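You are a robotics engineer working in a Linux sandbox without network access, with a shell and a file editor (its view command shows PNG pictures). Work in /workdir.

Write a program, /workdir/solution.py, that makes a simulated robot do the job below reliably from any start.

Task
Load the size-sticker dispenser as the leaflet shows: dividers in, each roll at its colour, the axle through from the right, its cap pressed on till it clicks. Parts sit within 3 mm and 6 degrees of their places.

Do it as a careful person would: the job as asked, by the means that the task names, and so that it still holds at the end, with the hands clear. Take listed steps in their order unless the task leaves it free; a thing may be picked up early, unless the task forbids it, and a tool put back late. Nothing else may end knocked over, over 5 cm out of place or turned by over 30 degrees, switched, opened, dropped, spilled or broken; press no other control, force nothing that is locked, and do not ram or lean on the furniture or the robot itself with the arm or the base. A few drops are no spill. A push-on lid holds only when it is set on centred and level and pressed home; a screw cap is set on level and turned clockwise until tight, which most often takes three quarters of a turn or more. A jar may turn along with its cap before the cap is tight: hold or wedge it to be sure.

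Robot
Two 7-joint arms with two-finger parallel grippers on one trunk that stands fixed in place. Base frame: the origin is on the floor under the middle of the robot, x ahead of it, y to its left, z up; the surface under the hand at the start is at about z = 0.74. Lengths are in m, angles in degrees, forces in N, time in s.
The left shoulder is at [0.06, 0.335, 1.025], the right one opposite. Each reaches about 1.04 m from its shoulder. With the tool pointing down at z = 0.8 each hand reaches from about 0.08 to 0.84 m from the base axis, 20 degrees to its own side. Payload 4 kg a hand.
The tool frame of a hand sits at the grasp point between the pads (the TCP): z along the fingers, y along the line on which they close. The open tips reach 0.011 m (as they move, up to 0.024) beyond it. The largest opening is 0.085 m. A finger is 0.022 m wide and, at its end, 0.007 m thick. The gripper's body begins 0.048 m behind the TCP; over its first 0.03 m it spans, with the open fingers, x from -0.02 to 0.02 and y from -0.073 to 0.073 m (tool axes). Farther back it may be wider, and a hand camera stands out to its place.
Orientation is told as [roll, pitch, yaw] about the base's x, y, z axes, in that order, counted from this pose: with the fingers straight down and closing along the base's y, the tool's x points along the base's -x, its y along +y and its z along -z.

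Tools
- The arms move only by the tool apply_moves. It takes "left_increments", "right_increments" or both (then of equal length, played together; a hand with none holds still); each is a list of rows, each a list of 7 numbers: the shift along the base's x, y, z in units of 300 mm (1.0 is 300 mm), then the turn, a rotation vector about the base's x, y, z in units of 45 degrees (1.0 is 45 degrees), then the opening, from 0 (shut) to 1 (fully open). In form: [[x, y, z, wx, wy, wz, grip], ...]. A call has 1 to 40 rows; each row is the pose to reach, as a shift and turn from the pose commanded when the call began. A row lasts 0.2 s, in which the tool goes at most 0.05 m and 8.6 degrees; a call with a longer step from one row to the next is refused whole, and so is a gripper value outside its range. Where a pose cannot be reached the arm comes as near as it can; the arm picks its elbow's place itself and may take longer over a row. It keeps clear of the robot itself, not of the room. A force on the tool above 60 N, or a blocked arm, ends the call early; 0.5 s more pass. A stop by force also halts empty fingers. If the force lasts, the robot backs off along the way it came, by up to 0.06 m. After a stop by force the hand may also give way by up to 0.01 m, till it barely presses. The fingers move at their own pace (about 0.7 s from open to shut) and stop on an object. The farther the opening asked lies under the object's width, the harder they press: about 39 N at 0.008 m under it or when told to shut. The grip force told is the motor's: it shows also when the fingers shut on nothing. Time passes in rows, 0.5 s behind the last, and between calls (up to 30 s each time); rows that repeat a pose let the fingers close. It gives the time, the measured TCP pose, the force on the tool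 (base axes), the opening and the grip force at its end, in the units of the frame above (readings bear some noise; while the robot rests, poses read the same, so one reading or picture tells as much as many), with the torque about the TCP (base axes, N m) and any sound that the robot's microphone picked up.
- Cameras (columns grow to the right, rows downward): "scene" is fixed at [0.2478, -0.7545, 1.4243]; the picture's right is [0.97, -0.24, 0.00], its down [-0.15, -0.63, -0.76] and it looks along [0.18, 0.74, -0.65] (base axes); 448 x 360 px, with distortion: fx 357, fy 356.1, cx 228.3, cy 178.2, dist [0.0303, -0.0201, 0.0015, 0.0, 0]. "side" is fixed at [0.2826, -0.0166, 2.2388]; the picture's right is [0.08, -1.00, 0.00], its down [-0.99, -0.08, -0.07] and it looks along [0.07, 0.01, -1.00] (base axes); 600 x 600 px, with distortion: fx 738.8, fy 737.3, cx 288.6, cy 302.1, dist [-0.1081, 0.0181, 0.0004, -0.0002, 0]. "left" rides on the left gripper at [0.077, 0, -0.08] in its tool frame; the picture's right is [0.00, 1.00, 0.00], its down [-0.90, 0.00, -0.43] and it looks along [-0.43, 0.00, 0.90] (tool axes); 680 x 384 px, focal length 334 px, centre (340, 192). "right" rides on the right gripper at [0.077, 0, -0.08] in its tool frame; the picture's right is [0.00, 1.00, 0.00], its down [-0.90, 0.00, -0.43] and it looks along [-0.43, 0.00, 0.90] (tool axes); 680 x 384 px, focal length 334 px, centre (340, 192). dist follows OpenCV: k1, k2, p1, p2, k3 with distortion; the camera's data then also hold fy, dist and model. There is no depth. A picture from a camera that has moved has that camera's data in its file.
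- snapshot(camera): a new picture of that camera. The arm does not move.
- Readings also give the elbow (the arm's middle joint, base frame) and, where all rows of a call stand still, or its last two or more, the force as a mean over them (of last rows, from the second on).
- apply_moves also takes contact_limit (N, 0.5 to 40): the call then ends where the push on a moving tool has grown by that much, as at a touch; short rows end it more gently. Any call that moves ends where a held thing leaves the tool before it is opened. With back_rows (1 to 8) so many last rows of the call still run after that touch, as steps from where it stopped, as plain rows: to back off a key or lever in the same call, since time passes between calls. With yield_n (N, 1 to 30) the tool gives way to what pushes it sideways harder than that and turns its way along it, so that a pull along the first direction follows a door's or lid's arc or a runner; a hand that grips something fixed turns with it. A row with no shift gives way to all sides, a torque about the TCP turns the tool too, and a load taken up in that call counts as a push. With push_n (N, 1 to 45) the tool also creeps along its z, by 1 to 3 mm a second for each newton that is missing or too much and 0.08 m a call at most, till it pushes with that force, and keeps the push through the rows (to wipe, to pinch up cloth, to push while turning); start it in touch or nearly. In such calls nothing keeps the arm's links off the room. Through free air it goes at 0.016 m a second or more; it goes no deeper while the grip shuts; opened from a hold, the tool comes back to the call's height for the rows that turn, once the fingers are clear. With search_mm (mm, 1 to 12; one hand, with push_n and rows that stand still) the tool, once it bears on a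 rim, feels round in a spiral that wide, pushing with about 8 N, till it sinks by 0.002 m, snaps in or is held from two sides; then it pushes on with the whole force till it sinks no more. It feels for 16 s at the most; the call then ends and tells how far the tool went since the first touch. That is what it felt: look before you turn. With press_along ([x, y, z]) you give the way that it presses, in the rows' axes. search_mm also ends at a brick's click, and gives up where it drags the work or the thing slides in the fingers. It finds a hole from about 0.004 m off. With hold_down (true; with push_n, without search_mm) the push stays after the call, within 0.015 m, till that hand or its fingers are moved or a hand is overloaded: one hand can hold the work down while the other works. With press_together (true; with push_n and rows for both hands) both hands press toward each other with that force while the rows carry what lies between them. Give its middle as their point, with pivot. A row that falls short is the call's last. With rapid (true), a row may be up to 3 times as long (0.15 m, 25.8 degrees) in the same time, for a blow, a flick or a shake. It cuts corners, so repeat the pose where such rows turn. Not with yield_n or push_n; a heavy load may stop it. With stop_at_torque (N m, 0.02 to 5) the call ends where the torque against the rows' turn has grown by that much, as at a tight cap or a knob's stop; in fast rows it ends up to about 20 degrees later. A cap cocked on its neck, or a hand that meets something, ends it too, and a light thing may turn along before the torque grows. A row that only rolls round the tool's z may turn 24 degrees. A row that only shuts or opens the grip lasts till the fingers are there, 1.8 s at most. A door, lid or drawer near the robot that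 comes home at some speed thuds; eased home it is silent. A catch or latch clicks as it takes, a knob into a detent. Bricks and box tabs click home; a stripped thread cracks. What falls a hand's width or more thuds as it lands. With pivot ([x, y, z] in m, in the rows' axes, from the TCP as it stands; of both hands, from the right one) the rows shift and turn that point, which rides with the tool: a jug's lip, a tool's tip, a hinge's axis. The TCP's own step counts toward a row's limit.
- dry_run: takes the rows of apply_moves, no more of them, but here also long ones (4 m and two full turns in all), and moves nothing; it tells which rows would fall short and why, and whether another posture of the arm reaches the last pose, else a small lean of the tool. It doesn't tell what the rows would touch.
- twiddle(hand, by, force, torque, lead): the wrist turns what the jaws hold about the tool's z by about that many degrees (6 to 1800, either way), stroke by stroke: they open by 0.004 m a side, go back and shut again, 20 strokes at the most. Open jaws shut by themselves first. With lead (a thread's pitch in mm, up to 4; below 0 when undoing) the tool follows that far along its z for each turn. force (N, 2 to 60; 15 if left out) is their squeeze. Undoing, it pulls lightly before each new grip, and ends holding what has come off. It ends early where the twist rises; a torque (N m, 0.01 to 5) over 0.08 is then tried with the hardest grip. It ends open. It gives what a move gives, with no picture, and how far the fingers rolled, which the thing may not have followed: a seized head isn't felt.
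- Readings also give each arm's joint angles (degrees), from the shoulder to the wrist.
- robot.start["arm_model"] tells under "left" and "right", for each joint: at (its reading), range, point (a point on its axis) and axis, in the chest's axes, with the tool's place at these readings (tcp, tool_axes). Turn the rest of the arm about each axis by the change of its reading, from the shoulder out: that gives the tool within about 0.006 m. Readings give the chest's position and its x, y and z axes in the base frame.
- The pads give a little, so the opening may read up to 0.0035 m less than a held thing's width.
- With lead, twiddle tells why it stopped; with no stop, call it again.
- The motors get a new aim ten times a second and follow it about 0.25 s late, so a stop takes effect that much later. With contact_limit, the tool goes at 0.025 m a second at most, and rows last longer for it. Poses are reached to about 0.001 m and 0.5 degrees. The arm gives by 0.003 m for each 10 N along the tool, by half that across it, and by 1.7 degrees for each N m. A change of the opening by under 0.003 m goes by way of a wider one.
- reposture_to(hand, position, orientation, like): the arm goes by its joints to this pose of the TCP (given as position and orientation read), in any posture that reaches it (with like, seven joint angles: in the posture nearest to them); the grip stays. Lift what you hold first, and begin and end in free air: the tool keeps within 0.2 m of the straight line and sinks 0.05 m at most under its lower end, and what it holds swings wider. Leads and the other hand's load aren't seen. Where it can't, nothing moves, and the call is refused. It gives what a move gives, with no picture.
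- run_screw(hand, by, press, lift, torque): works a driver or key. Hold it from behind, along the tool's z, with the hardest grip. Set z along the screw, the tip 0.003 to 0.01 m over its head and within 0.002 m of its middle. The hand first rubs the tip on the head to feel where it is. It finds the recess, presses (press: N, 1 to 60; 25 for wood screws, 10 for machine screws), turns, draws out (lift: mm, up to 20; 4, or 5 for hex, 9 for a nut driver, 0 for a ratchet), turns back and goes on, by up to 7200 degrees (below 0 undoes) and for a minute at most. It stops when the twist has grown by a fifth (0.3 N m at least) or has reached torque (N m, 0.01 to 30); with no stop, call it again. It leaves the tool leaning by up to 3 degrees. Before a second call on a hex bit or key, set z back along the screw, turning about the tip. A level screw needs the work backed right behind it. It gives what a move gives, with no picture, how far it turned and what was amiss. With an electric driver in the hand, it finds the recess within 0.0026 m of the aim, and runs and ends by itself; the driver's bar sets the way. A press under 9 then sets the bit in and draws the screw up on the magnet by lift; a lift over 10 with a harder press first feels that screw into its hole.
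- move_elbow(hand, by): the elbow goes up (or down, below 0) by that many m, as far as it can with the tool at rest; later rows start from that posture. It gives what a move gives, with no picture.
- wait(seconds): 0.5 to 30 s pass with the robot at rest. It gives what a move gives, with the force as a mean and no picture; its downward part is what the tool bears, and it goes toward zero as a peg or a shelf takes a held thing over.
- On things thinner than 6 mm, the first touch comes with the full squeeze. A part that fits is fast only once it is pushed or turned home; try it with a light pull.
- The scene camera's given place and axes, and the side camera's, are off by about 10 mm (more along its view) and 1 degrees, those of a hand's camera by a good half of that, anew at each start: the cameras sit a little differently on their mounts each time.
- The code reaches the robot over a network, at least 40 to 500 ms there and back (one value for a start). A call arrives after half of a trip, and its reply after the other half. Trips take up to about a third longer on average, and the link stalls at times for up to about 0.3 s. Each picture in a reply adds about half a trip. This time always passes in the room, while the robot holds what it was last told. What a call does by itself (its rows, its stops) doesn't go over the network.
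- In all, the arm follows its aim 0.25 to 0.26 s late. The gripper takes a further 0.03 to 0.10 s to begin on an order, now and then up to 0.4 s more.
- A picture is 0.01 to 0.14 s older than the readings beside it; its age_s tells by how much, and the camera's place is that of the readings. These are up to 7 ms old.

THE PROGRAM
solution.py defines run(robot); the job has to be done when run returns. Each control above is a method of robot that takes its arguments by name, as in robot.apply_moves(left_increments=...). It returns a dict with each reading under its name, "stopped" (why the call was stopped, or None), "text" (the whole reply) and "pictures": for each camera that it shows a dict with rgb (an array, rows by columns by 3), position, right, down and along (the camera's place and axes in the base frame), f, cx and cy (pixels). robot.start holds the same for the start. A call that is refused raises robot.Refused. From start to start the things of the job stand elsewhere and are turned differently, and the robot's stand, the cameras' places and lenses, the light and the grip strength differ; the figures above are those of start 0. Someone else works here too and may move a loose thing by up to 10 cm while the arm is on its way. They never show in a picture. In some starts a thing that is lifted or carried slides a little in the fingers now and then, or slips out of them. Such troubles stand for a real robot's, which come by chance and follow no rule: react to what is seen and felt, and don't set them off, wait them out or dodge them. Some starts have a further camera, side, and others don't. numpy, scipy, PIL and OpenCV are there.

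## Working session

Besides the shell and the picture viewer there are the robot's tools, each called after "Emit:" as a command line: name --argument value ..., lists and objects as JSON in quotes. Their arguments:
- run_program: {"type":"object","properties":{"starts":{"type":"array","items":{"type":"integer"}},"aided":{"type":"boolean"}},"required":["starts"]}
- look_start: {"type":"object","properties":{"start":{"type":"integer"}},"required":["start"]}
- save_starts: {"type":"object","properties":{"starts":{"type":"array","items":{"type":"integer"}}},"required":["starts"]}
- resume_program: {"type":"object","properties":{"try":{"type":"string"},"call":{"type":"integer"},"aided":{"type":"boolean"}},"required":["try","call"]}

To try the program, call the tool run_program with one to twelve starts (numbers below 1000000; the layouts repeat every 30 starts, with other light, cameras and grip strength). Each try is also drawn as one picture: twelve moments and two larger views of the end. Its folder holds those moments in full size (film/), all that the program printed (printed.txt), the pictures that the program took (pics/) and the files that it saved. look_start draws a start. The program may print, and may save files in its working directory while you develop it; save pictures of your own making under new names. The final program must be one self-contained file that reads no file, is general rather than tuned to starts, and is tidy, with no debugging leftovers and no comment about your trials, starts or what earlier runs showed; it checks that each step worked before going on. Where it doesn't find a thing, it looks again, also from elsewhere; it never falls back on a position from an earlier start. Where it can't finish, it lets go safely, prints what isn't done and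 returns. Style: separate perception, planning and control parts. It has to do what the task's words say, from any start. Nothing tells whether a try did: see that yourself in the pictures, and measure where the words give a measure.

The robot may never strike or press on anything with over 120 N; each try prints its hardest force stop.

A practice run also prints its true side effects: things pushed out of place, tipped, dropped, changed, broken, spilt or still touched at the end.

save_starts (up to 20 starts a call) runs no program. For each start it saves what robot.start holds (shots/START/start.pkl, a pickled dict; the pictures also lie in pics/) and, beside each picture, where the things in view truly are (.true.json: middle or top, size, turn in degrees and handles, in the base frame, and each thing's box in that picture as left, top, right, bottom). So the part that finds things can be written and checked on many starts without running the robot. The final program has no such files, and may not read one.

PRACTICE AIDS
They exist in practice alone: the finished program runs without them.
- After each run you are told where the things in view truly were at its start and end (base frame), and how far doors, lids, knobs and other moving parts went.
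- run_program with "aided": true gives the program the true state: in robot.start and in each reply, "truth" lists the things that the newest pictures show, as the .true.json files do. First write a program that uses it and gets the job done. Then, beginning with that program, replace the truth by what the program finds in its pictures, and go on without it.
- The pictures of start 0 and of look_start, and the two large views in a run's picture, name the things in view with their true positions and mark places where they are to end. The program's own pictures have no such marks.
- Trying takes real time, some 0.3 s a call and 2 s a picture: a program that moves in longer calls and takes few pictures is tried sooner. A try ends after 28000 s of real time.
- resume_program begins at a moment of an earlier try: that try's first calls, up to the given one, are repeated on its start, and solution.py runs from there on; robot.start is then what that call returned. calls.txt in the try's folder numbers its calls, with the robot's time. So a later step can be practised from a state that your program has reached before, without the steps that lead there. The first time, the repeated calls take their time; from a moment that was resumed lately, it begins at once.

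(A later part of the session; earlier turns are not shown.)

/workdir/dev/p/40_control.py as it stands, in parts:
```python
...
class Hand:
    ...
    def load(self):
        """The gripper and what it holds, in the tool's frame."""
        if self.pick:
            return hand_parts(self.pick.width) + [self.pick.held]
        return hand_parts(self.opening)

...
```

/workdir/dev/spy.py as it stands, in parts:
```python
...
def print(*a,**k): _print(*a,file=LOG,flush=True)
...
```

Emit:
run_program --starts '[1003,2011,3029,4058,5072,6084,7095,8106,9117,10138,11149,12162]'

```text
start 1003: the program ran to its end; ended at 1033 s after 425 calls; force stops 0; side effects: none; picture: runs/032_start1003/film.png
truly, at the start (base frame, m): red sticker roll middle [0.49, 0.11, 0.777], turned 0.0 degrees; yellow sticker roll middle [0.49, -0.5, 0.777], turned 0.0 degrees; green sticker roll middle [0.49, -0.36, 0.777], turned 0.0 degrees; blue sticker roll middle [0.49, 0.18, 0.777], turned 0.0 degrees; purple sticker roll middle [0.49, -0.43, 0.777], turned 0.0 degrees; orange sticker roll middle [0.49, 0.04, 0.777], turned 0.0 degrees; divider middle [0.33, 0.2, 0.788], turned -90.0 degrees; divider middle [0.33, 0.16, 0.788], turned -90.0 degrees; divider middle [0.33, 0.12, 0.788], turned -90.0 degrees; divider middle [0.33, 0.08, 0.788], turned -90.0 degrees; divider middle [0.33, 0.04, 0.788], turned -90.0 degrees; axle middle [0.329, -0.415, 0.767], turned 180.0 degrees; end cap middle [0.291, -0.1, 0.76], turned 0.0 degrees; sticker dispenser middle [0.431, -0.16, 0.779], turned -90.0 degrees; dispenser leaflet middle [0.695, -0.265, 0.873], turned -87.0 degrees; sticker kit board middle [0.39, -0.16, 0.755], turned -90.0 degrees
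truly, at the end (base frame, m): red sticker roll middle [0.44, -0.08, 0.788], turned -180.0 degrees; yellow sticker roll middle [0.44, -0.112, 0.788], turned 180.0 degrees; green sticker roll middle [0.44, -0.144, 0.788], turned -180.0 degrees; blue sticker roll middle [0.44, -0.177, 0.788], turned 180.0 degrees; purple sticker roll middle [0.44, -0.207, 0.788], turned 180.0 degrees; orange sticker roll middle [0.44, -0.241, 0.788], turned 180.0 degrees; divider middle [0.439, -0.096, 0.796], turned -90.0 degrees; divider middle [0.44, -0.128, 0.796], turned -90.0 degrees; divider middle [0.441, -0.16, 0.796], turned -90.0 degrees; divider middle [0.44, -0.192, 0.796], turned -90.0 degrees; divider middle [0.44, -0.224, 0.796], turned -90.0 degrees; axle middle [0.44, -0.163, 0.787], turned 180.0 degrees; end cap middle [0.44, -0.05, 0.787], turned 0.0 degrees; white probe lead middle [0.54, 0.519, 0.743]; red heater lead middle [0.54, 0.42, 0.743]; white probe plug middle [0.646, 0.496, 0.747], turned -90.0 degrees
Setback: the part met something on its way.
The dispenser is loaded.

start 2011: the program ran to its end; ended at 1044 s after 377 calls; force stops 0; side effects: none; picture: runs/032_start2011/film.png
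truly, at the start (base frame, m): red sticker roll middle [0.59, 0.01, 0.777], turned 0.0 degrees; yellow sticker roll middle [0.59, -0.6, 0.777], turned 0.0 degrees; green sticker roll middle [0.59, -0.46, 0.777], turned 0.0 degrees; blue sticker roll middle [0.59, 0.08, 0.777], turned 0.0 degrees; purple sticker roll middle [0.59, -0.53, 0.777], turned 0.0 degrees; orange sticker roll middle [0.59, -0.06, 0.777], turned 0.0 degrees; divider middle [0.43, 0.1, 0.788], turned -90.0 degrees; divider middle [0.43, 0.06, 0.788], turned -90.0 degrees; divider middle [0.43, 0.02, 0.788], turned -90.0 degrees; divider middle [0.43, -0.02, 0.788], turned -90.0 degrees; divider middle [0.43, -0.06, 0.788], turned -90.0 degrees; axle middle [0.429, -0.515, 0.767], turned -180.0 degrees; end cap middle [0.391, -0.2, 0.76], turned 0.0 degrees; sticker dispenser middle [0.531, -0.26, 0.779], turned -90.0 degrees; sticker kit board middle [0.49, -0.26, 0.755], turned -90.0 degrees; red heater lead middle [0.64, 0.32, 0.743]
truly, at the end (base frame, m): red sticker roll middle [0.54, -0.18, 0.788], turned -180.0 degrees; yellow sticker roll middle [0.54, -0.21, 0.788], turned 180.0 degrees; green sticker roll middle [0.54, -0.244, 0.788], turned 0.0 degrees; blue sticker roll middle [0.54, -0.276, 0.788], turned -180.0 degrees; purple sticker roll middle [0.541, -0.308, 0.788], turned -180.0 degrees; orange sticker roll middle [0.541, -0.34, 0.788], turned -180.0 degrees; divider middle [0.54, -0.196, 0.796], turned -90.0 degrees; divider middle [0.54, -0.228, 0.796], turned -90.0 degrees; divider middle [0.541, -0.26, 0.796], turned -90.0 degrees; divider middle [0.541, -0.292, 0.796], turned -90.0 degrees; divider middle [0.541, -0.324, 0.796], turned -90.0 degrees; axle middle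 [0.541, -0.263, 0.787], turned -180.0 degrees; end cap middle [0.54, -0.15, 0.787], turned 0.0 degrees; red heater lead middle [0.64, 0.52, 0.743]; white probe lead middle [0.64, 0.62, 0.743]
The dispenser is loaded.

start 3029: the program ran to its end; ended at 1026 s after 373 calls; force stops 0; side effects: none; picture: runs/032_start3029/film.png
truly, at the start (base frame, m): red sticker roll middle [0.49, 0.06, 0.777], turned 0.0 degrees; yellow sticker roll middle [0.49, -0.55, 0.777], turned 0.0 degrees; green sticker roll middle [0.49, -0.41, 0.777], turned 0.0 degrees; blue sticker roll middle [0.49, 0.13, 0.777], turned 0.0 degrees; purple sticker roll middle [0.49, -0.48, 0.777], turned 0.0 degrees; orange sticker roll middle [0.49, -0.01, 0.777], turned 0.0 degrees; divider middle [0.33, 0.15, 0.788], turned -90.0 degrees; divider middle [0.33, 0.11, 0.788], turned -90.0 degrees; divider middle [0.33, 0.07, 0.788], turned -90.0 degrees; divider middle [0.33, 0.03, 0.788], turned -90.0 degrees; divider middle [0.33, -0.01, 0.788], turned -90.0 degrees; axle middle [0.329, -0.465, 0.767], turned -180.0 degrees; end cap middle [0.291, -0.15, 0.76], turned 0.0 degrees; sticker dispenser middle [0.431, -0.21, 0.779], turned -90.0 degrees; dispenser leaflet middle [0.699, -0.23, 0.873], turned -96.0 degrees; sticker kit board middle [0.39, -0.21, 0.755], turned -90.0 degrees
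truly, at the end (base frame, m): red sticker roll middle [0.44, -0.13, 0.788], turned -2.0 degrees; yellow sticker roll middle [0.44, -0.16, 0.788], turned -180.0 degrees; green sticker roll middle [0.44, -0.194, 0.788], turned 180.0 degrees; blue sticker roll middle [0.44, -0.226, 0.788], turned 180.0 degrees; purple sticker roll middle [0.44, -0.259, 0.788], turned -2.0 degrees; orange sticker roll middle [0.44, -0.29, 0.788], turned -180.0 degrees; divider middle [0.44, -0.146, 0.796], turned -90.0 degrees; divider middle [0.439, -0.178, 0.796], turned -90.0 degrees; divider middle [0.44, -0.21, 0.796], turned -90.0 degrees; divider middle [0.44, -0.242, 0.796], turned -90.0 degrees; divider middle [0.441, -0.274, 0.796], turned -90.0 degrees; axle middle [0.44, -0.214, 0.787], turned 180.0 degrees; end cap middle [0.44, -0.101, 0.787], turned 0.0 degrees; red heater lead middle [0.54, 0.57, 0.743]; white probe lead middle [0.54, 0.47, 0.743]; red heater lead middle [0.54, 0.37, 0.743]
The dispenser is loaded.

start 4058: the program ran to its end; ended at 1180 s after 464 calls; force stops 0; side effects: none; picture: runs/032_start4058/film.png
truly, at the start (base frame, m): red sticker roll middle [0.54, 0.11, 0.777], turned 0.0 degrees; yellow sticker roll middle [0.54, -0.5, 0.777], turned 0.0 degrees; green sticker roll middle [0.54, -0.36, 0.777], turned 0.0 degrees; blue sticker roll middle [0.54, 0.18, 0.777], turned 0.0 degrees; purple sticker roll middle [0.54, -0.43, 0.777], turned 0.0 degrees; orange sticker roll middle [0.54, 0.04, 0.777], turned 0.0 degrees; divider middle [0.38, 0.2, 0.788], turned -90.0 degrees; divider middle [0.38, 0.16, 0.788], turned -90.0 degrees; divider middle [0.38, 0.12, 0.788], turned -90.0 degrees; divider middle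 [0.38, 0.08, 0.788], turned -90.0 degrees; divider middle [0.38, 0.04, 0.788], turned -90.0 degrees; axle middle [0.379, -0.415, 0.767], turned 180.0 degrees; end cap middle [0.341, -0.1, 0.76], turned 0.0 degrees; sticker dispenser middle [0.481, -0.16, 0.779], turned -90.0 degrees; sticker kit board middle [0.44, -0.16, 0.755], turned -90.0 degrees; dispenser leaflet middle [0.751, -0.173, 0.873], turned -95.0 degrees
truly, at the end (base frame, m): red sticker roll middle [0.49, -0.081, 0.788], turned 180.0 degrees; yellow sticker roll middle [0.49, -0.113, 0.788], turned 0.0 degrees; green sticker roll middle [0.49, -0.146, 0.788], turned -179.0 degrees; blue sticker roll middle [0.49, -0.176, 0.788], turned -180.0 degrees; purple sticker roll middle [0.49, -0.208, 0.788], turned 180.0 degrees; orange sticker roll middle [0.49, -0.24, 0.788], turned 180.0 degrees; divider middle [0.491, -0.096, 0.796], turned -90.0 degrees; divider middle [0.49, -0.128, 0.796], turned -90.0 degrees; divider middle [0.49, -0.16, 0.796], turned -90.0 degrees; divider middle [0.491, -0.192, 0.796], turned -90.0 degrees; divider middle [0.491, -0.224, 0.796], turned -90.0 degrees; axle middle [0.491, -0.163, 0.787], turned -180.0 degrees; end cap middle [0.491, -0.051, 0.787], turned 0.0 degrees; white probe lead middle [0.59, 0.519, 0.743]; red heater lead middle [0.59, 0.42, 0.743]
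Setback: the part left the fingers.
Setback: the part does not go into its seat.
The dispenser is loaded.

start 5072: the program ran to its end; ended at 962 s after 382 calls; force stops 0; side effects: none; picture: runs/032_start5072/film.png
truly, at the start (base frame, m): red sticker roll middle [0.59, 0.11, 0.777], turned 0.0 degrees; yellow sticker roll middle [0.59, -0.5, 0.777], turned 0.0 degrees; green sticker roll middle [0.59, -0.36, 0.777], turned 0.0 degrees; blue sticker roll middle [0.59, 0.18, 0.777], turned 0.0 degrees; purple sticker roll middle [0.59, -0.43, 0.777], turned 0.0 degrees; orange sticker roll middle [0.59, 0.04, 0.777], turned 0.0 degrees; divider middle [0.43, 0.2, 0.788], turned -90.0 degrees; divider middle [0.43, 0.16, 0.788], turned -90.0 degrees; divider middle [0.43, 0.12, 0.788], turned -90.0 degrees; divider middle [0.43, 0.08, 0.788], turned -90.0 degrees; divider middle [0.43, 0.04, 0.788], turned -90.0 degrees; axle middle [0.429, -0.415, 0.767], turned 180.0 degrees; end cap middle [0.391, -0.1, 0.76], turned 0.0 degrees; sticker dispenser middle [0.531, -0.16, 0.779], turned -90.0 degrees; sticker kit board middle [0.49, -0.16, 0.755], turned -90.0 degrees; red heater lead middle [0.64, 0.42, 0.743]
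truly, at the end (base frame, m): red sticker roll middle [0.54, -0.079, 0.788], turned 180.0 degrees; yellow sticker roll middle [0.54, -0.113, 0.788], turned -2.0 degrees; green sticker roll middle [0.54, -0.143, 0.788], turned -180.0 degrees; blue sticker roll middle [0.54, -0.176, 0.788], turned 180.0 degrees; purple sticker roll middle [0.54, -0.208, 0.788], turned 180.0 degrees; orange sticker roll middle [0.54, -0.24, 0.788], turned 180.0 degrees; divider middle [0.54, -0.096, 0.796], turned -90.0 degrees; divider middle [0.541, -0.128, 0.796], turned -90.0 degrees; divider middle [0.541, -0.16, 0.796], turned -90.0 degrees; divider middle [0.54, -0.192, 0.796], turned -90.0 degrees; divider middle [0.54, -0.224, 0.796], turned -90.0 degrees; axle middle [0.54, -0.164, 0.787], turned -180.0 degrees; end cap middle [0.54, -0.051, 0.787], turned 0.0 degrees; white probe lead middle [0.64, 0.519, 0.743]
The dispenser is loaded.

start 6084: the program ran to its end; ended at 1111 s after 431 calls; force stops 0; side effects: none; picture: runs/032_start6084/film.png
truly, at the start (base frame, m): red sticker roll middle [0.59, 0.11, 0.777], turned 0.0 degrees; yellow sticker roll middle [0.59, -0.5, 0.777], turned 0.0 degrees; green sticker roll middle [0.59, -0.36, 0.777], turned 0.0 degrees; blue sticker roll middle [0.59, 0.18, 0.777], turned 0.0 degrees; purple sticker roll middle [0.59, -0.43, 0.777], turned 0.0 degrees; orange sticker roll middle [0.59, 0.04, 0.777], turned 0.0 degrees; divider middle [0.43, 0.2, 0.788], turned -90.0 degrees; divider middle [0.43, 0.16, 0.788], turned -90.0 degrees; divider middle [0.43, 0.12, 0.788], turned -90.0 degrees; divider middle [0.43, 0.08, 0.788], turned -90.0 degrees; divider middle [0.43, 0.04, 0.788],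 turned -90.0 degrees; axle middle [0.429, -0.415, 0.767], turned 180.0 degrees; end cap middle [0.391, -0.1, 0.76], turned 0.0 degrees; sticker dispenser middle [0.531, -0.16, 0.779], turned -90.0 degrees; sticker kit board middle [0.49, -0.16, 0.755], turned -90.0 degrees; red heater lead middle [0.64, 0.42, 0.743]
truly, at the end (base frame, m): red sticker roll middle [0.54, -0.08, 0.788], turned -180.0 degrees; yellow sticker roll middle [0.54, -0.112, 0.788], turned -180.0 degrees; green sticker roll middle [0.54, -0.143, 0.788], turned -180.0 degrees; blue sticker roll middle [0.54, -0.176, 0.788], turned -180.0 degrees; purple sticker roll middle [0.54, -0.208, 0.788], turned 0.0 degrees; orange sticker roll middle [0.54, -0.24, 0.788], turned 180.0 degrees; divider middle [0.54, -0.096, 0.796], turned -90.0 degrees; divider middle [0.54, -0.128, 0.796], turned -90.0 degrees; divider middle [0.539, -0.16, 0.796], turned -90.0 degrees; divider middle [0.54, -0.192, 0.796], turned -90.0 degrees; divider middle [0.54, -0.224, 0.796], turned -90.0 degrees; axle middle [0.539, -0.163, 0.787], turned -180.0 degrees; end cap middle [0.539, -0.051, 0.787], turned 0.0 degrees; white probe lead middle [0.64, 0.519, 0.743]; red heater lead middle [0.64, 0.62, 0.743]
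Setback: the part left the fingers.
The dispenser is loaded.

start 7095: the program ran to its end; ended at 955 s after 380 calls; force stops 0; side effects: none; picture: runs/032_start7095/film.png
truly, at the start (base frame, m): red sticker roll middle [0.54, 0.16, 0.777], turned 0.0 degrees; yellow sticker roll middle [0.54, -0.45, 0.777], turned 0.0 degrees; green sticker roll middle [0.54, -0.31, 0.777], turned 0.0 degrees; blue sticker roll middle [0.54, 0.23, 0.777], turned 0.0 degrees; purple sticker roll middle [0.54, -0.38, 0.777], turned 0.0 degrees; orange sticker roll middle [0.54, 0.09, 0.777], turned 0.0 degrees; divider middle [0.38, 0.25, 0.788], turned -90.0 degrees; divider middle [0.38, 0.21, 0.788], turned -90.0 degrees; divider middle [0.38, 0.17, 0.788], turned -90.0 degrees; divider middle [0.38, 0.13, 0.788], turned -90.0 degrees; divider middle [0.38, 0.09, 0.788], turned -90.0 degrees; axle middle [0.379, -0.365, 0.767], turned 180.0 degrees; end cap middle [0.341, -0.05, 0.76], turned 0.0 degrees; red heater lead middle [0.59, 0.47, 0.743]; red heater plug middle [0.694, 0.446, 0.747], turned -90.0 degrees; sticker dispenser middle [0.481, -0.11, 0.779], turned -90.0 degrees
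truly, at the end (base frame, m): red sticker roll middle [0.49, -0.03, 0.788], turned 1.0 degrees; yellow sticker roll middle [0.49, -0.062, 0.788], turned 180.0 degrees; green sticker roll middle [0.49, -0.093, 0.788], turned 180.0 degrees; blue sticker roll middle [0.49, -0.126, 0.788], turned -1.0 degrees; purple sticker roll middle [0.49, -0.159, 0.788], turned -180.0 degrees; orange sticker roll middle [0.49, -0.19, 0.788], turned 180.0 degrees; divider middle [0.49, -0.046, 0.796], turned -90.0 degrees; divider middle [0.49, -0.078, 0.796], turned -90.0 degrees; divider middle [0.49, -0.11, 0.796], turned -90.0 degrees; divider middle [0.49, -0.142, 0.796], turned -90.0 degrees; divider middle [0.491, -0.174, 0.796], turned -90.0 degrees; axle middle [0.491, -0.113, 0.787], turned 180.0 degrees; end cap middle [0.491, -0.001, 0.787], turned 0.0 degrees; white probe lead middle [0.59, 0.569, 0.743]; red heater lead middle [0.59, 0.47, 0.743]; red heater lead middle [0.59, 0.67, 0.743]
The dispenser is loaded.

start 8106: the program ran to its end; ended at 975 s after 381 calls; force stops 0; side effects: none; picture: runs/032_start8106/film.png
truly, at the start (base frame, m): red sticker roll middle [0.59, 0.16, 0.777], turned 0.0 degrees; yellow sticker roll middle [0.59, -0.45, 0.777], turned 0.0 degrees; green sticker roll middle [0.59, -0.31, 0.777], turned 0.0 degrees; blue sticker roll middle [0.59, 0.23, 0.777], turned 0.0 degrees; purple sticker roll middle [0.59, -0.38, 0.777], turned 0.0 degrees; orange sticker roll middle [0.59, 0.09, 0.777], turned 0.0 degrees; divider middle [0.43, 0.25, 0.788], turned -90.0 degrees; divider middle [0.43, 0.21, 0.788], turned -90.0 degrees; divider middle [0.43, 0.17, 0.788], turned -90.0 degrees; divider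 middle [0.43, 0.13, 0.788], turned -90.0 degrees; divider middle [0.43, 0.09, 0.788], turned -90.0 degrees; axle middle [0.429, -0.365, 0.767], turned 180.0 degrees; end cap middle [0.391, -0.05, 0.76], turned 0.0 degrees; red heater lead middle [0.64, 0.47, 0.743]; sticker dispenser middle [0.531, -0.11, 0.779], turned -90.0 degrees; sticker kit board middle [0.49, -0.11, 0.755], turned -90.0 degrees
truly, at the end (base frame, m): red sticker roll middle [0.54, -0.031, 0.788], turned -179.0 degrees; yellow sticker roll middle [0.54, -0.062, 0.788], turned 180.0 degrees; green sticker roll middle [0.54, -0.094, 0.788], turned -180.0 degrees; blue sticker roll middle [0.54, -0.126, 0.788], turned 180.0 degrees; purple sticker roll middle [0.54, -0.158, 0.788], turned -180.0 degrees; orange sticker roll middle [0.54, -0.189, 0.788], turned 0.0 degrees; divider middle [0.54, -0.046, 0.796], turned -90.0 degrees; divider middle [0.54, -0.078, 0.796], turned -90.0 degrees; divider middle [0.541, -0.11, 0.796], turned -90.0 degrees; divider middle [0.54, -0.142, 0.796], turned -90.0 degrees; divider middle [0.541, -0.174, 0.796], turned -90.0 degrees; axle middle [0.54, -0.113, 0.787], turned 180.0 degrees; end cap middle [0.54, 0.0, 0.787], turned 0.0 degrees; white probe lead middle [0.64, 0.569, 0.743]; red heater lead middle [0.64, 0.47, 0.743]
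The dispenser is loaded.

start 9117: the program ran to its end; ended at 955 s after 375 calls; force stops 0; side effects: none; picture: runs/032_start9117/film.png
truly, at the start (base frame, m): red sticker roll middle [0.49, 0.11, 0.777], turned 0.0 degrees; yellow sticker roll middle [0.49, -0.5, 0.777], turned 0.0 degrees; green sticker roll middle [0.49, -0.36, 0.777], turned 0.0 degrees; blue sticker roll middle [0.49, 0.18, 0.777], turned 0.0 degrees; purple sticker roll middle [0.49, -0.43, 0.777], turned 0.0 degrees; orange sticker roll middle [0.49, 0.04, 0.777], turned 0.0 degrees; divider middle [0.33, 0.2, 0.788], turned -90.0 degrees; divider middle [0.33, 0.16, 0.788], turned -90.0 degrees; divider middle [0.33, 0.12, 0.788], turned -90.0 degrees; divider middle [0.33, 0.08, 0.788], turned -90.0 degrees; divider middle [0.33, 0.04, 0.788], turned -90.0 degrees; axle middle [0.329, -0.415, 0.767], turned 180.0 degrees; end cap middle [0.291, -0.1, 0.76], turned 0.0 degrees; sticker dispenser middle [0.431, -0.16, 0.779], turned -90.0 degrees; sticker kit board middle [0.39, -0.16, 0.755], turned -90.0 degrees; dispenser leaflet middle [0.687, -0.124, 0.873], turned -86.0 degrees
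truly, at the end (base frame, m): red sticker roll middle [0.44, -0.08, 0.788], turned 180.0 degrees; yellow sticker roll middle [0.44, -0.112, 0.788], turned -1.0 degrees; green sticker roll middle [0.44, -0.143, 0.788], turned 179.0 degrees; blue sticker roll middle [0.44, -0.176, 0.788], turned 177.0 degrees; purple sticker roll middle [0.44, -0.208, 0.788], turned -179.0 degrees; orange sticker roll middle [0.44, -0.239, 0.788], turned 179.0 degrees; divider middle [0.441, -0.096, 0.796], turned -90.0 degrees; divider middle [0.441, -0.128, 0.796], turned -90.0 degrees; divider middle [0.44, -0.16, 0.796], turned -90.0 degrees; divider middle [0.44, -0.192, 0.796], turned -90.0 degrees; divider middle [0.44, -0.224, 0.796], turned -90.0 degrees; axle middle [0.44, -0.163, 0.787], turned 180.0 degrees; end cap middle [0.44, -0.05, 0.787], turned 0.0 degrees; white probe lead middle [0.54, 0.519, 0.743]; red heater lead middle [0.54, 0.62, 0.743]; red heater lead middle [0.54, 0.42, 0.743]
The dispenser is loaded.

start 10138: the program ran to its end; ended at 1140 s after 427 calls; force stops 0; side effects: none; picture: runs/032_start10138/film.png
truly, at the start (base frame, m): red sticker roll middle [0.59, 0.16, 0.777], turned 0.0 degrees; yellow sticker roll middle [0.59, -0.45, 0.777], turned 0.0 degrees; green sticker roll middle [0.59, -0.31, 0.777], turned 0.0 degrees; blue sticker roll middle [0.59, 0.23, 0.777], turned 0.0 degrees; purple sticker roll middle [0.59, -0.38, 0.777], turned 0.0 degrees; orange sticker roll middle [0.59, 0.09, 0.777], turned 0.0 degrees; divider middle [0.43, 0.25, 0.788], turned -90.0 degrees; divider middle [0.43, 0.21, 0.788], turned -90.0 degrees; divider middle [0.43, 0.17, 0.788], turned -90.0 degrees; divider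 middle [0.43, 0.13, 0.788], turned -90.0 degrees; divider middle [0.43, 0.09, 0.788], turned -90.0 degrees; axle middle [0.429, -0.365, 0.767], turned 180.0 degrees; end cap middle [0.391, -0.05, 0.76], turned 0.0 degrees; sticker dispenser middle [0.531, -0.11, 0.779], turned -90.0 degrees; sticker kit board middle [0.49, -0.11, 0.755], turned -90.0 degrees; red heater lead middle [0.64, 0.47, 0.743]
truly, at the end (base frame, m): red sticker roll middle [0.54, -0.029, 0.788], turned 0.0 degrees; yellow sticker roll middle [0.54, -0.062, 0.788], turned -180.0 degrees; green sticker roll middle [0.54, -0.095, 0.788], turned 180.0 degrees; blue sticker roll middle [0.54, -0.126, 0.788], turned -180.0 degrees; purple sticker roll middle [0.54, -0.158, 0.788], turned 180.0 degrees; orange sticker roll middle [0.54, -0.19, 0.788], turned -180.0 degrees; divider middle [0.54, -0.046, 0.796], turned -90.0 degrees; divider middle [0.539, -0.078, 0.796], turned -90.0 degrees; divider middle [0.54, -0.11, 0.796], turned -90.0 degrees; divider middle [0.54, -0.142, 0.796], turned -90.0 degrees; divider middle [0.54, -0.174, 0.796], turned -90.0 degrees; axle middle [0.539, -0.113, 0.787], turned 180.0 degrees; end cap middle [0.539, 0.0, 0.787], turned 0.0 degrees; white probe lead middle [0.64, 0.569, 0.743]; red heater lead middle [0.64, 0.47, 0.743]
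Setback: the part met something on its way.
The dispenser is loaded.

start 11149: the program ran to its end; ended at 1173 s after 434 calls; force stops 0; side effects: none; picture: runs/032_start11149/film.png
truly, at the start (base frame, m): red sticker roll middle [0.59, 0.11, 0.777], turned 0.0 degrees; yellow sticker roll middle [0.59, -0.5, 0.777], turned 0.0 degrees; green sticker roll middle [0.59, -0.36, 0.777], turned 0.0 degrees; blue sticker roll middle [0.59, 0.18, 0.777], turned 0.0 degrees; purple sticker roll middle [0.59, -0.43, 0.777], turned 0.0 degrees; orange sticker roll middle [0.59, 0.04, 0.777], turned 0.0 degrees; divider middle [0.43, 0.2, 0.788], turned -90.0 degrees; divider middle [0.43, 0.16, 0.788], turned -90.0 degrees; divider middle [0.43, 0.12, 0.788], turned -90.0 degrees; divider middle [0.43, 0.08, 0.788], turned -90.0 degrees; divider middle [0.43, 0.04, 0.788], turned -90.0 degrees; axle middle [0.429, -0.415, 0.767], turned 180.0 degrees; end cap middle [0.391, -0.1, 0.76], turned 0.0 degrees; sticker dispenser middle [0.531, -0.16, 0.779], turned -90.0 degrees; sticker kit board middle [0.49, -0.16, 0.755], turned -90.0 degrees; dispenser leaflet middle [0.816, -0.184, 0.873], turned -94.0 degrees
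truly, at the end (base frame, m): red sticker roll middle [0.54, -0.081, 0.788], turned 179.0 degrees; yellow sticker roll middle [0.54, -0.113, 0.788], turned -180.0 degrees; green sticker roll middle [0.54, -0.143, 0.788], turned 0.0 degrees; blue sticker roll middle [0.54, -0.175, 0.788], turned -180.0 degrees; purple sticker roll middle [0.54, -0.207, 0.788], turned 0.0 degrees; orange sticker roll middle [0.54, -0.241, 0.788], turned 0.0 degrees; divider middle [0.54, -0.096, 0.796], turned -90.0 degrees; divider middle [0.541, -0.128, 0.796], turned -90.0 degrees; divider middle [0.54, -0.16, 0.796], turned -90.0 degrees; divider middle [0.54, -0.192, 0.796], turned -90.0 degrees; divider middle [0.54, -0.224, 0.796], turned -90.0 degrees; axle middle [0.541, -0.164, 0.787], turned -180.0 degrees; end cap middle [0.541, -0.052, 0.787], turned 0.0 degrees; red heater lead middle [0.64, 0.62, 0.743]
Setback: the part does not go into its seat.
The dispenser is loaded.

start 12162: the program ran to its end; ended at 989 s after 377 calls; force stops 0; side effects: none; picture: runs/032_start12162/film.png
truly, at the start (base frame, m): red sticker roll middle [0.49, 0.01, 0.777], turned 0.0 degrees; yellow sticker roll middle [0.49, -0.6, 0.777], turned 0.0 degrees; green sticker roll middle [0.49, -0.46, 0.777], turned 0.0 degrees; blue sticker roll middle [0.49, 0.08, 0.777], turned 0.0 degrees; purple sticker roll middle [0.49, -0.53, 0.777], turned 0.0 degrees; orange sticker roll middle [0.49, -0.06, 0.777], turned 0.0 degrees; divider middle [0.33, 0.1, 0.788], turned -90.0 degrees; divider middle [0.33, 0.06, 0.788], turned -90.0 degrees; divider middle [0.33, 0.02, 0.788], turned -90.0 degrees; divider middle [0.33, -0.02, 0.788], turned -90.0 degrees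; divider middle [0.33, -0.06, 0.788], turned -90.0 degrees; axle middle [0.329, -0.515, 0.767], turned -180.0 degrees; end cap middle [0.291, -0.2, 0.76], turned 0.0 degrees; sticker dispenser middle [0.431, -0.26, 0.779], turned -90.0 degrees; sticker kit board middle [0.39, -0.26, 0.755], turned -90.0 degrees; dispenser leaflet middle [0.702, -0.324, 0.873], turned -85.0 degrees
truly, at the end (base frame, m): red sticker roll middle [0.44, -0.18, 0.788], turned -180.0 degrees; yellow sticker roll middle [0.44, -0.211, 0.788], turned -180.0 degrees; green sticker roll middle [0.44, -0.244, 0.788], turned -180.0 degrees; blue sticker roll middle [0.44, -0.276, 0.788], turned -180.0 degrees; purple sticker roll middle [0.44, -0.308, 0.788], turned 0.0 degrees; orange sticker roll middle [0.44, -0.341, 0.788], turned -180.0 degrees; divider middle [0.44, -0.196, 0.796], turned -90.0 degrees; divider middle [0.441, -0.228, 0.796], turned -90.0 degrees; divider middle [0.44, -0.26, 0.796], turned -90.0 degrees; divider middle [0.441, -0.292, 0.796], turned -90.0 degrees; divider middle [0.44, -0.324, 0.796], turned -90.0 degrees; axle middle [0.44, -0.263, 0.787], turned -180.0 degrees; end cap middle [0.44, -0.15, 0.787], turned 0.0 degrees; red heater lead middle [0.54, 0.52, 0.743]; white probe lead middle [0.54, 0.42, 0.743]; sticker dispenser middle [0.431, -0.26, 0.779], turned -90.0 degrees
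The dispenser is loaded.
```

```bash
cd /workdir; md5sum solution.py dev/old/solution_032.py; ls -d runs/032*; ls runs/032_start1003; ls runs/032_start1003/pics | head -5; ls runs/032_start1003/pics | wc -l; head -c 1500 runs/032_start1003/calls.txt; echo; for d in runs/032*; do echo "$d: $(tr '\n' ' ' < $d/printed.txt) | snap/click lines: $(grep -ci 'snap\b\|click' $d/calls.txt) | thud: $(grep -ci thud $d/calls.txt)"; done
```

```text
40fadec253274ce05705f1b0ac243c3c  solution.py
40fadec253274ce05705f1b0ac243c3c  dev/old/solution_032.py
runs/032_start1003
runs/032_start10138
runs/032_start11149
runs/032_start12162
runs/032_start2011
runs/032_start3029
runs/032_start4058
runs/032_start5072
runs/032_start6084
runs/032_start7095
runs/032_start8106
runs/032_start9117
calls.txt
film
film.png
pics
printed.txt
solution.py
000_left.json
000_left.png
000_right.json
000_right.png
000_scene.json
232
1 5.0 s apply_moves
2 6.4 s apply_moves
3 11.4 s apply_moves
4 12.8 s apply_moves
5 12.9 s snapshot
6 15.4 s apply_moves
7 15.5 s snapshot
8 17.9 s apply_moves
9 18.0 s snapshot
10 20.4 s apply_moves
11 20.5 s snapshot
12 23.2 s apply_moves
13 23.2 s snapshot
14 26.9 s apply_moves
15 27.0 s snapshot
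16 32.3 s apply_moves
17 33.4 s apply_moves
18 33.5 s snapshot
19 37.9 s apply_moves
20 42.6 s apply_moves
21 42.7 s snapshot
22 45.2 s apply_moves
23 45.3 s snapshot
24 47.8 s apply_moves
25 47.9 s snapshot
26 50.5 s apply_moves
27 50.6 s snapshot
28 54.5 s apply_moves
29 54.6 s snapshot
30 59.8 s apply_moves
31 61.0 s apply_moves
32 61.1 s snapshot
33 67.3 s apply_moves
34 67.4 s snapshot
35 69.5 s apply_moves
36 69.6 s snapshot
37 71.6 s apply_moves
38 71.7 s snapshot
39 76.0 s apply_moves
40 79.3 s apply_moves
41 79.4 s snapshot
42 81.7 s apply_moves
43 81.8 s snapshot
44 83.8 s apply_moves
45 83.9 s snapshot
46 86.2 s apply_moves
47 86.2 s snapshot
48 121.4 s apply_moves
49 121.5 s snapshot
50 123.7 s apply_moves
51 123.7 s snapshot
52 126.0 s apply_moves
53 126.1 s snapshot
54 128.6 s apply_moves
55 130.0 s apply_moves
56 133.8 s apply_moves
57 134.8 s apply_moves
58 135.9 s apply_moves
59 150.3 s apply_moves
60 151.0 s apply_moves
61 156.5 s apply_moves
62 158.1 s apply_moves
63 159.0 s apply_moves
64 165.3 s apply_moves
65 166.3 s apply_moves
66 168.1 s apply_moves
67 169.9 s apply_moves
68 171.3 s apply_moves
69 171.4 s snapshot
70 173.7 s apply_moves
71 173.8 s snapshot

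runs/032_start1003: Setback: the part met something on its way. The dispenser is loaded.  | snap/click lines: 0 | thud: 0
runs/032_start10138: Setback: the part met something on its way. The dispenser is loaded.  | snap/click lines: 0 | thud: 0
runs/032_start11149: Setback: the part does not go into its seat. The dispenser is loaded.  | snap/click lines: 0 | thud: 0
runs/032_start12162: The dispenser is loaded.  | snap/click lines: 0 | thud: 0
runs/032_start2011: The dispenser is loaded.  | snap/click lines: 0 | thud: 0
runs/032_start3029: The dispenser is loaded.  | snap/click lines: 0 | thud: 0
runs/032_start4058: Setback: the part left the fingers. Setback: the part does not go into its seat. The dispenser is loaded.  | snap/click lines: 0 | thud: 0
runs/032_start5072: The dispenser is loaded.  | snap/click lines: 0 | thud: 0
runs/032_start6084: Setback: the part left the fingers. The dispenser is loaded.  | snap/click lines: 0 | thud: 0
runs/032_start7095: The dispenser is loaded.  | snap/click lines: 0 | thud: 0
runs/032_start8106: The dispenser is loaded.  | snap/click lines: 0 | thud: 0
runs/032_start9117: The dispenser is loaded.  | snap/click lines: 0 | thud: 0
```

View /workdir/runs/032_start4058/film.png

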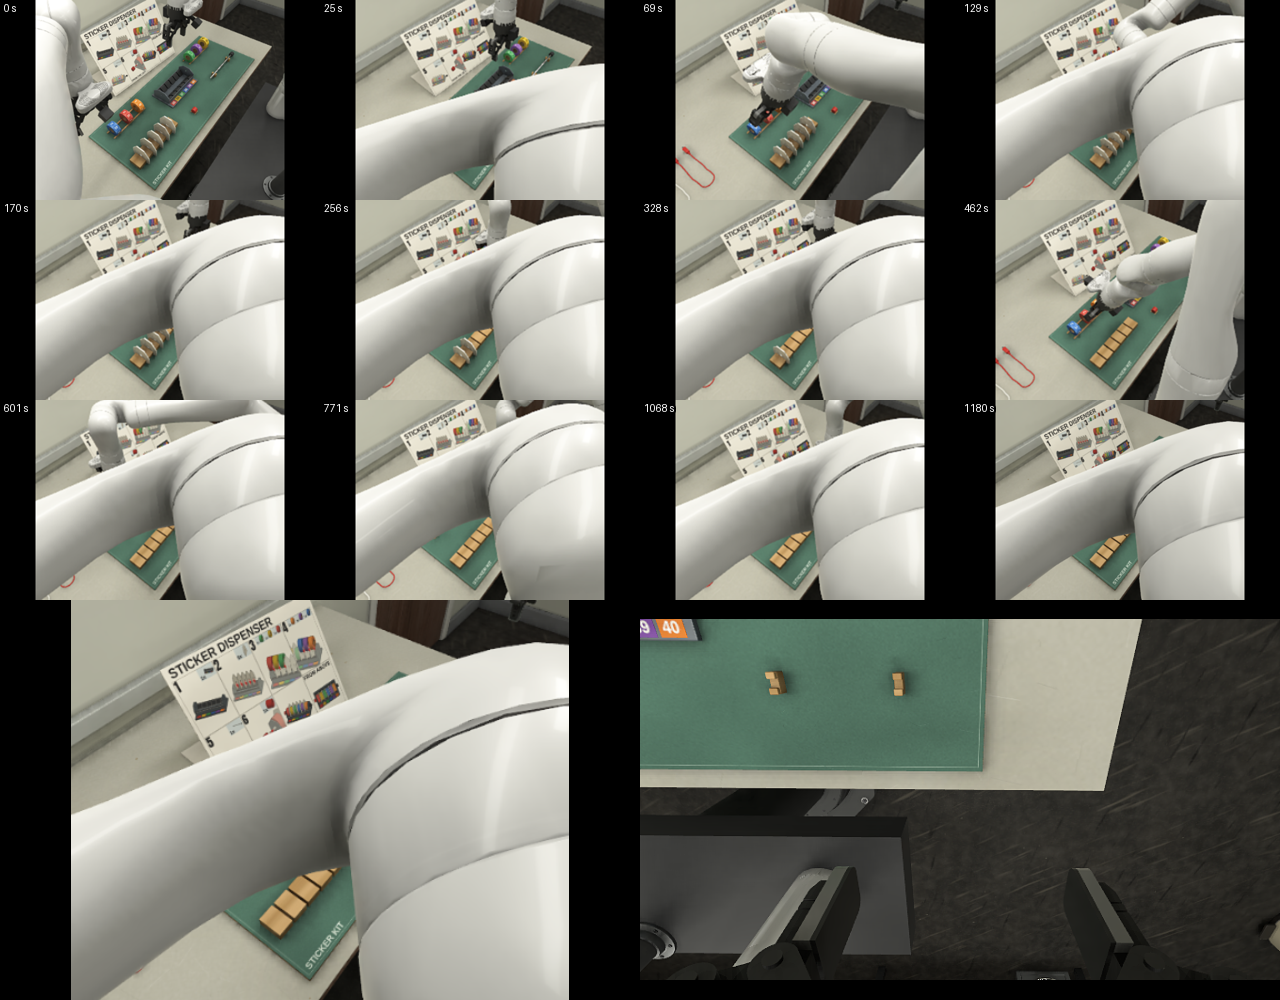

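```bash
cd /workdir; ls runs/032_start4058/pics | tail -8; cat > dev/final_check.py <<'E'
import numpy as np, glob, cv2, os
# true end places (mm) as told by the run: rolls red..orange, dividers, axle, cap; D = dispenser's axle-line middle
T={
1003:((440,-160),[(440,-80),(440,-112),(440,-144),(440,-177),(440,-207),(440,-241)],[(439,-96),(440,-128),(441,-160),(440,-192),(440,-224)],(440,-163),(440,-50)),
2011:((540,-260),[(540,-180),(540,-210),(540,-244),(540,-276),(541,-308),(541,-340)],[(540,-196),(540,-228),(541,-260),(541,-292),(541,-324)],(541,-263),(540,-150)),
3029:((440,-210),[(440,-130),(440,-160),(440,-194),(440,-226),(440,-259),(440,-290)],[(440,-146),(439,-178),(440,-210),(440,-242),(441,-274)],(440,-214),(440,-101)),
4058:((490,-160),[(490,-81),(490,-113),(490,-146),(490,-176),(490,-208),(490,-240)],[(491,-96),(490,-128),(490,-160),(491,-192),(491,-224)],(491,-163),(491,-51)),
5072:((540,-160),[(540,-79),(540,-113),(540,-143),(540,-176),(540,-208),(540,-240)],[(540,-96),(541,-128),(541,-160),(540,-192),(540,-224)],(540,-164),(540,-51)),
6084:((540,-160),[(540,-80),(540,-112),(540,-143),(540,-176),(540,-208),(540,-240)],[(540,-96),(540,-128),(539,-160),(540,-192),(540,-224)],(539,-163),(539,-51)),
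7095:((490,-110),[(490,-30),(490,-62),(490,-93),(490,-126),(490,-159),(490,-190)],[(490,-46),(490,-78),(490,-110),(490,-142),(491,-174)],(491,-113),(491,-1)),
8106:((540,-110),[(540,-31),(540,-62),(540,-94),(540,-126),(540,-158),(540,-189)],[(540,-46),(540,-78),(541,-110),(540,-142),(541,-174)],(540,-113),(540,0)),
9117:((440,-160),[(440,-80),(440,-112),(440,-143),(440,-176),(440,-208),(440,-239)],[(441,-96),(441,-128),(440,-160),(440,-192),(440,-224)],(440,-163),(440,-50)),
10138:((540,-110),[(540,-29),(540,-62),(540,-95),(540,-126),(540,-158),(540,-190)],[(540,-46),(539,-78),(540,-110),(540,-142),(540,-174)],(539,-113),(539,0)),
11149:((540,-160),[(540,-81),(540,-113),(540,-143),(540,-175),(540,-207),(540,-241)],[(540,-96),(541,-128),(540,-160),(540,-192),(540,-224)],(541,-164),(541,-52)),
12162:((440,-260),[(440,-180),(440,-211),(440,-244),(440,-276),(440,-308),(440,-341)],[(440,-196),(441,-228),(440,-260),(441,-292),(440,-324)],(440,-263),(440,-150))}
tiles=[]
for s,(D,r,d,a,c) in T.items():
    e=lambda P,ys: max(np.hypot(p[0]-D[0],p[1]-D[1]-y) for p,y in zip(P,ys))
    print(s,'rolls %.1f dividers %.1f axle %.1f cap %.1f  cap-axle %d'%(e(r,[80,48,16,-16,-48,-80]),e(d,[64,32,0,-32,-64]),e([a],[-3]),e([c],[110]),c[1]-a[1]))
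    p=sorted(f for f in glob.glob('/workdir/runs/032_start%d/pics/*.png'%s) if f.endswith(('left.png','right.png')))
    im=cv2.imread(p[-1]); im=cv2.resize(im,(510,288),interpolation=cv2.INTER_AREA)
    cv2.putText(im,'%d %s'%(s,os.path.basename(p[-1])),(5,280),0,0.6,(0,255,255),2); tiles.append(im)
cv2.imwrite('/workdir/dev/end032.png',np.vstack([np.hstack(tiles[i:i+3]) for i in range(0,12,3)]))
E
python3 dev/final_check.py
```

```text
493_left.json
493_left.png
507_right.json
507_right.png
509_right.json
509_right.png
511_right.json
511_right.png
1003 rolls 1.0 dividers 1.0 axle 0.0 cap 0.0  cap-axle 113
2011 rolls 2.0 dividers 1.0 axle 1.0 cap 0.0  cap-axle 113
3029 rolls 2.0 dividers 1.0 axle 1.0 cap 1.0  cap-axle 113
4058 rolls 2.0 dividers 1.0 axle 1.0 cap 1.4  cap-axle 112
5072 rolls 1.0 dividers 1.0 axle 1.0 cap 1.0  cap-axle 113
6084 rolls 1.0 dividers 1.0 axle 1.0 cap 1.4  cap-axle 112
7095 rolls 1.0 dividers 1.0 axle 1.0 cap 1.4  cap-axle 112
8106 rolls 1.0 dividers 1.0 axle 0.0 cap 0.0  cap-axle 113
9117 rolls 1.0 dividers 1.0 axle 0.0 cap 0.0  cap-axle 113
10138 rolls 1.0 dividers 1.0 axle 1.0 cap 1.0  cap-axle 113
11149 rolls 1.0 dividers 1.0 axle 1.4 cap 2.2  cap-axle 112
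12162 rolls 1.0 dividers 1.0 axle 0.0 cap 0.0  cap-axle 113
```

View /workdir/dev/end032.png

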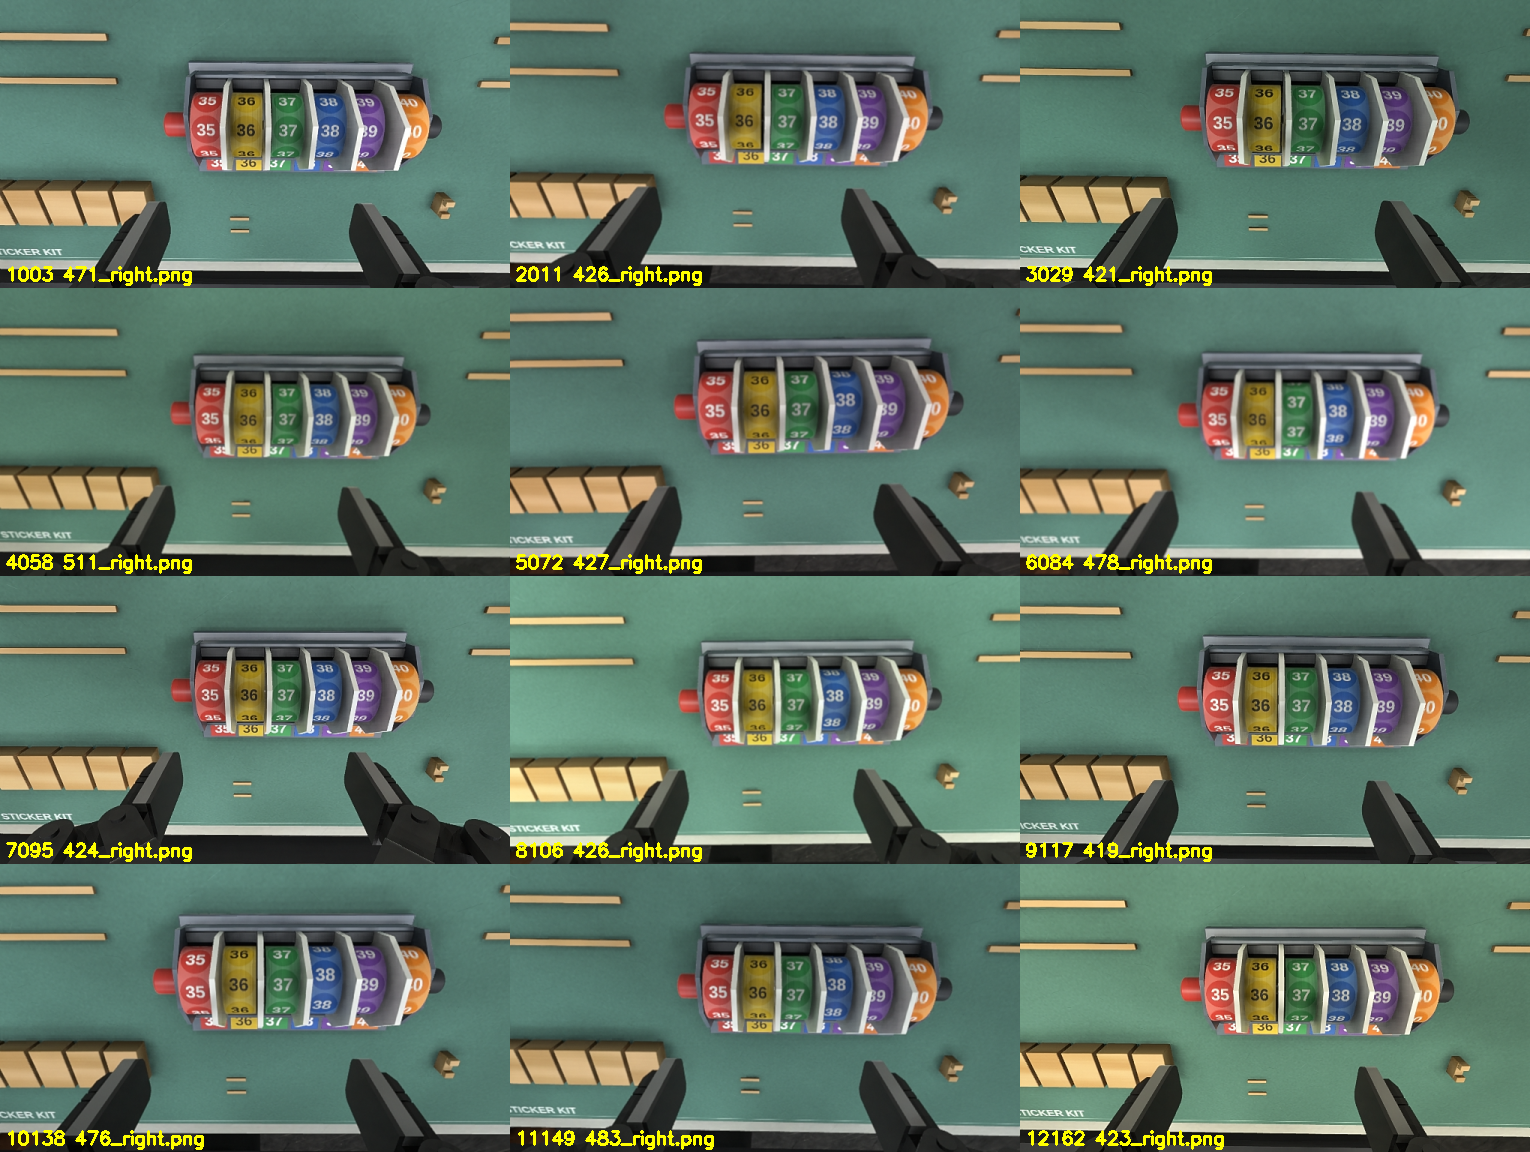

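```bash
cd /workdir; cat > dev/setbacks032.py <<'E'
import glob, cv2, json, os, numpy as np
rows=[]
for s in (1003,4058,6084,10138,11149):
    d='/workdir/runs/032_start%d'%s
    calls=[l.split() for l in open(d+'/calls.txt') if l.strip()]
    snaps=[c for c in calls if c[3]=='snapshot']
    pics=sorted(f for f in glob.glob(d+'/pics/*.png') if f.endswith(('left.png','right.png')) and not os.path.basename(f).startswith('000'))
    z=[]
    for f in pics:
        j=json.load(open(f[:-4]+'.json')); z.append((j.get('position') or j.get('camera',{}).get('position'))[2])
    print(s,len(snaps),len(pics))
    high=[i for i,h in enumerate(z) if h>1.05]
    groups=[]
    for i in high:
        if groups and i-groups[-1][-1]==1: groups[-1].append(i)
        else: groups.append([i])
    print([(os.path.basename(pics[g[0]]),len(g)) for g in groups if len(g)>=5])
    for g in [g for g in groups if len(g)>=5][1:]:
        t=[]
        for f in (pics[g[0]-1],pics[g[1]],pics[g[3]],pics[g[5]]):
            im=cv2.resize(cv2.imread(f),(476,269),interpolation=cv2.INTER_AREA)
            cv2.putText(im,'%d %s'%(s,os.path.basename(f)),(5,260),0,0.6,(0,255,255),2); t.append(im)
        rows.append(np.hstack(t))
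cv2.imwrite('/workdir/dev/setbacks032.png',np.vstack(rows))
E
python3 dev/setbacks032.py
```

```text
1003 112 112
[('044_left.png', 7), ('195_left.png', 7)]
4058 122 122
[('044_left.png', 7), ('295_left.png', 7), ('402_left.png', 7)]
6084 115 115
[('044_left.png', 7), ('220_left.png', 7)]
10138 112 112
[('047_left.png', 7), ('140_left.png', 7)]
11149 112 112
[('046_left.png', 7), ('343_left.png', 7)]
```

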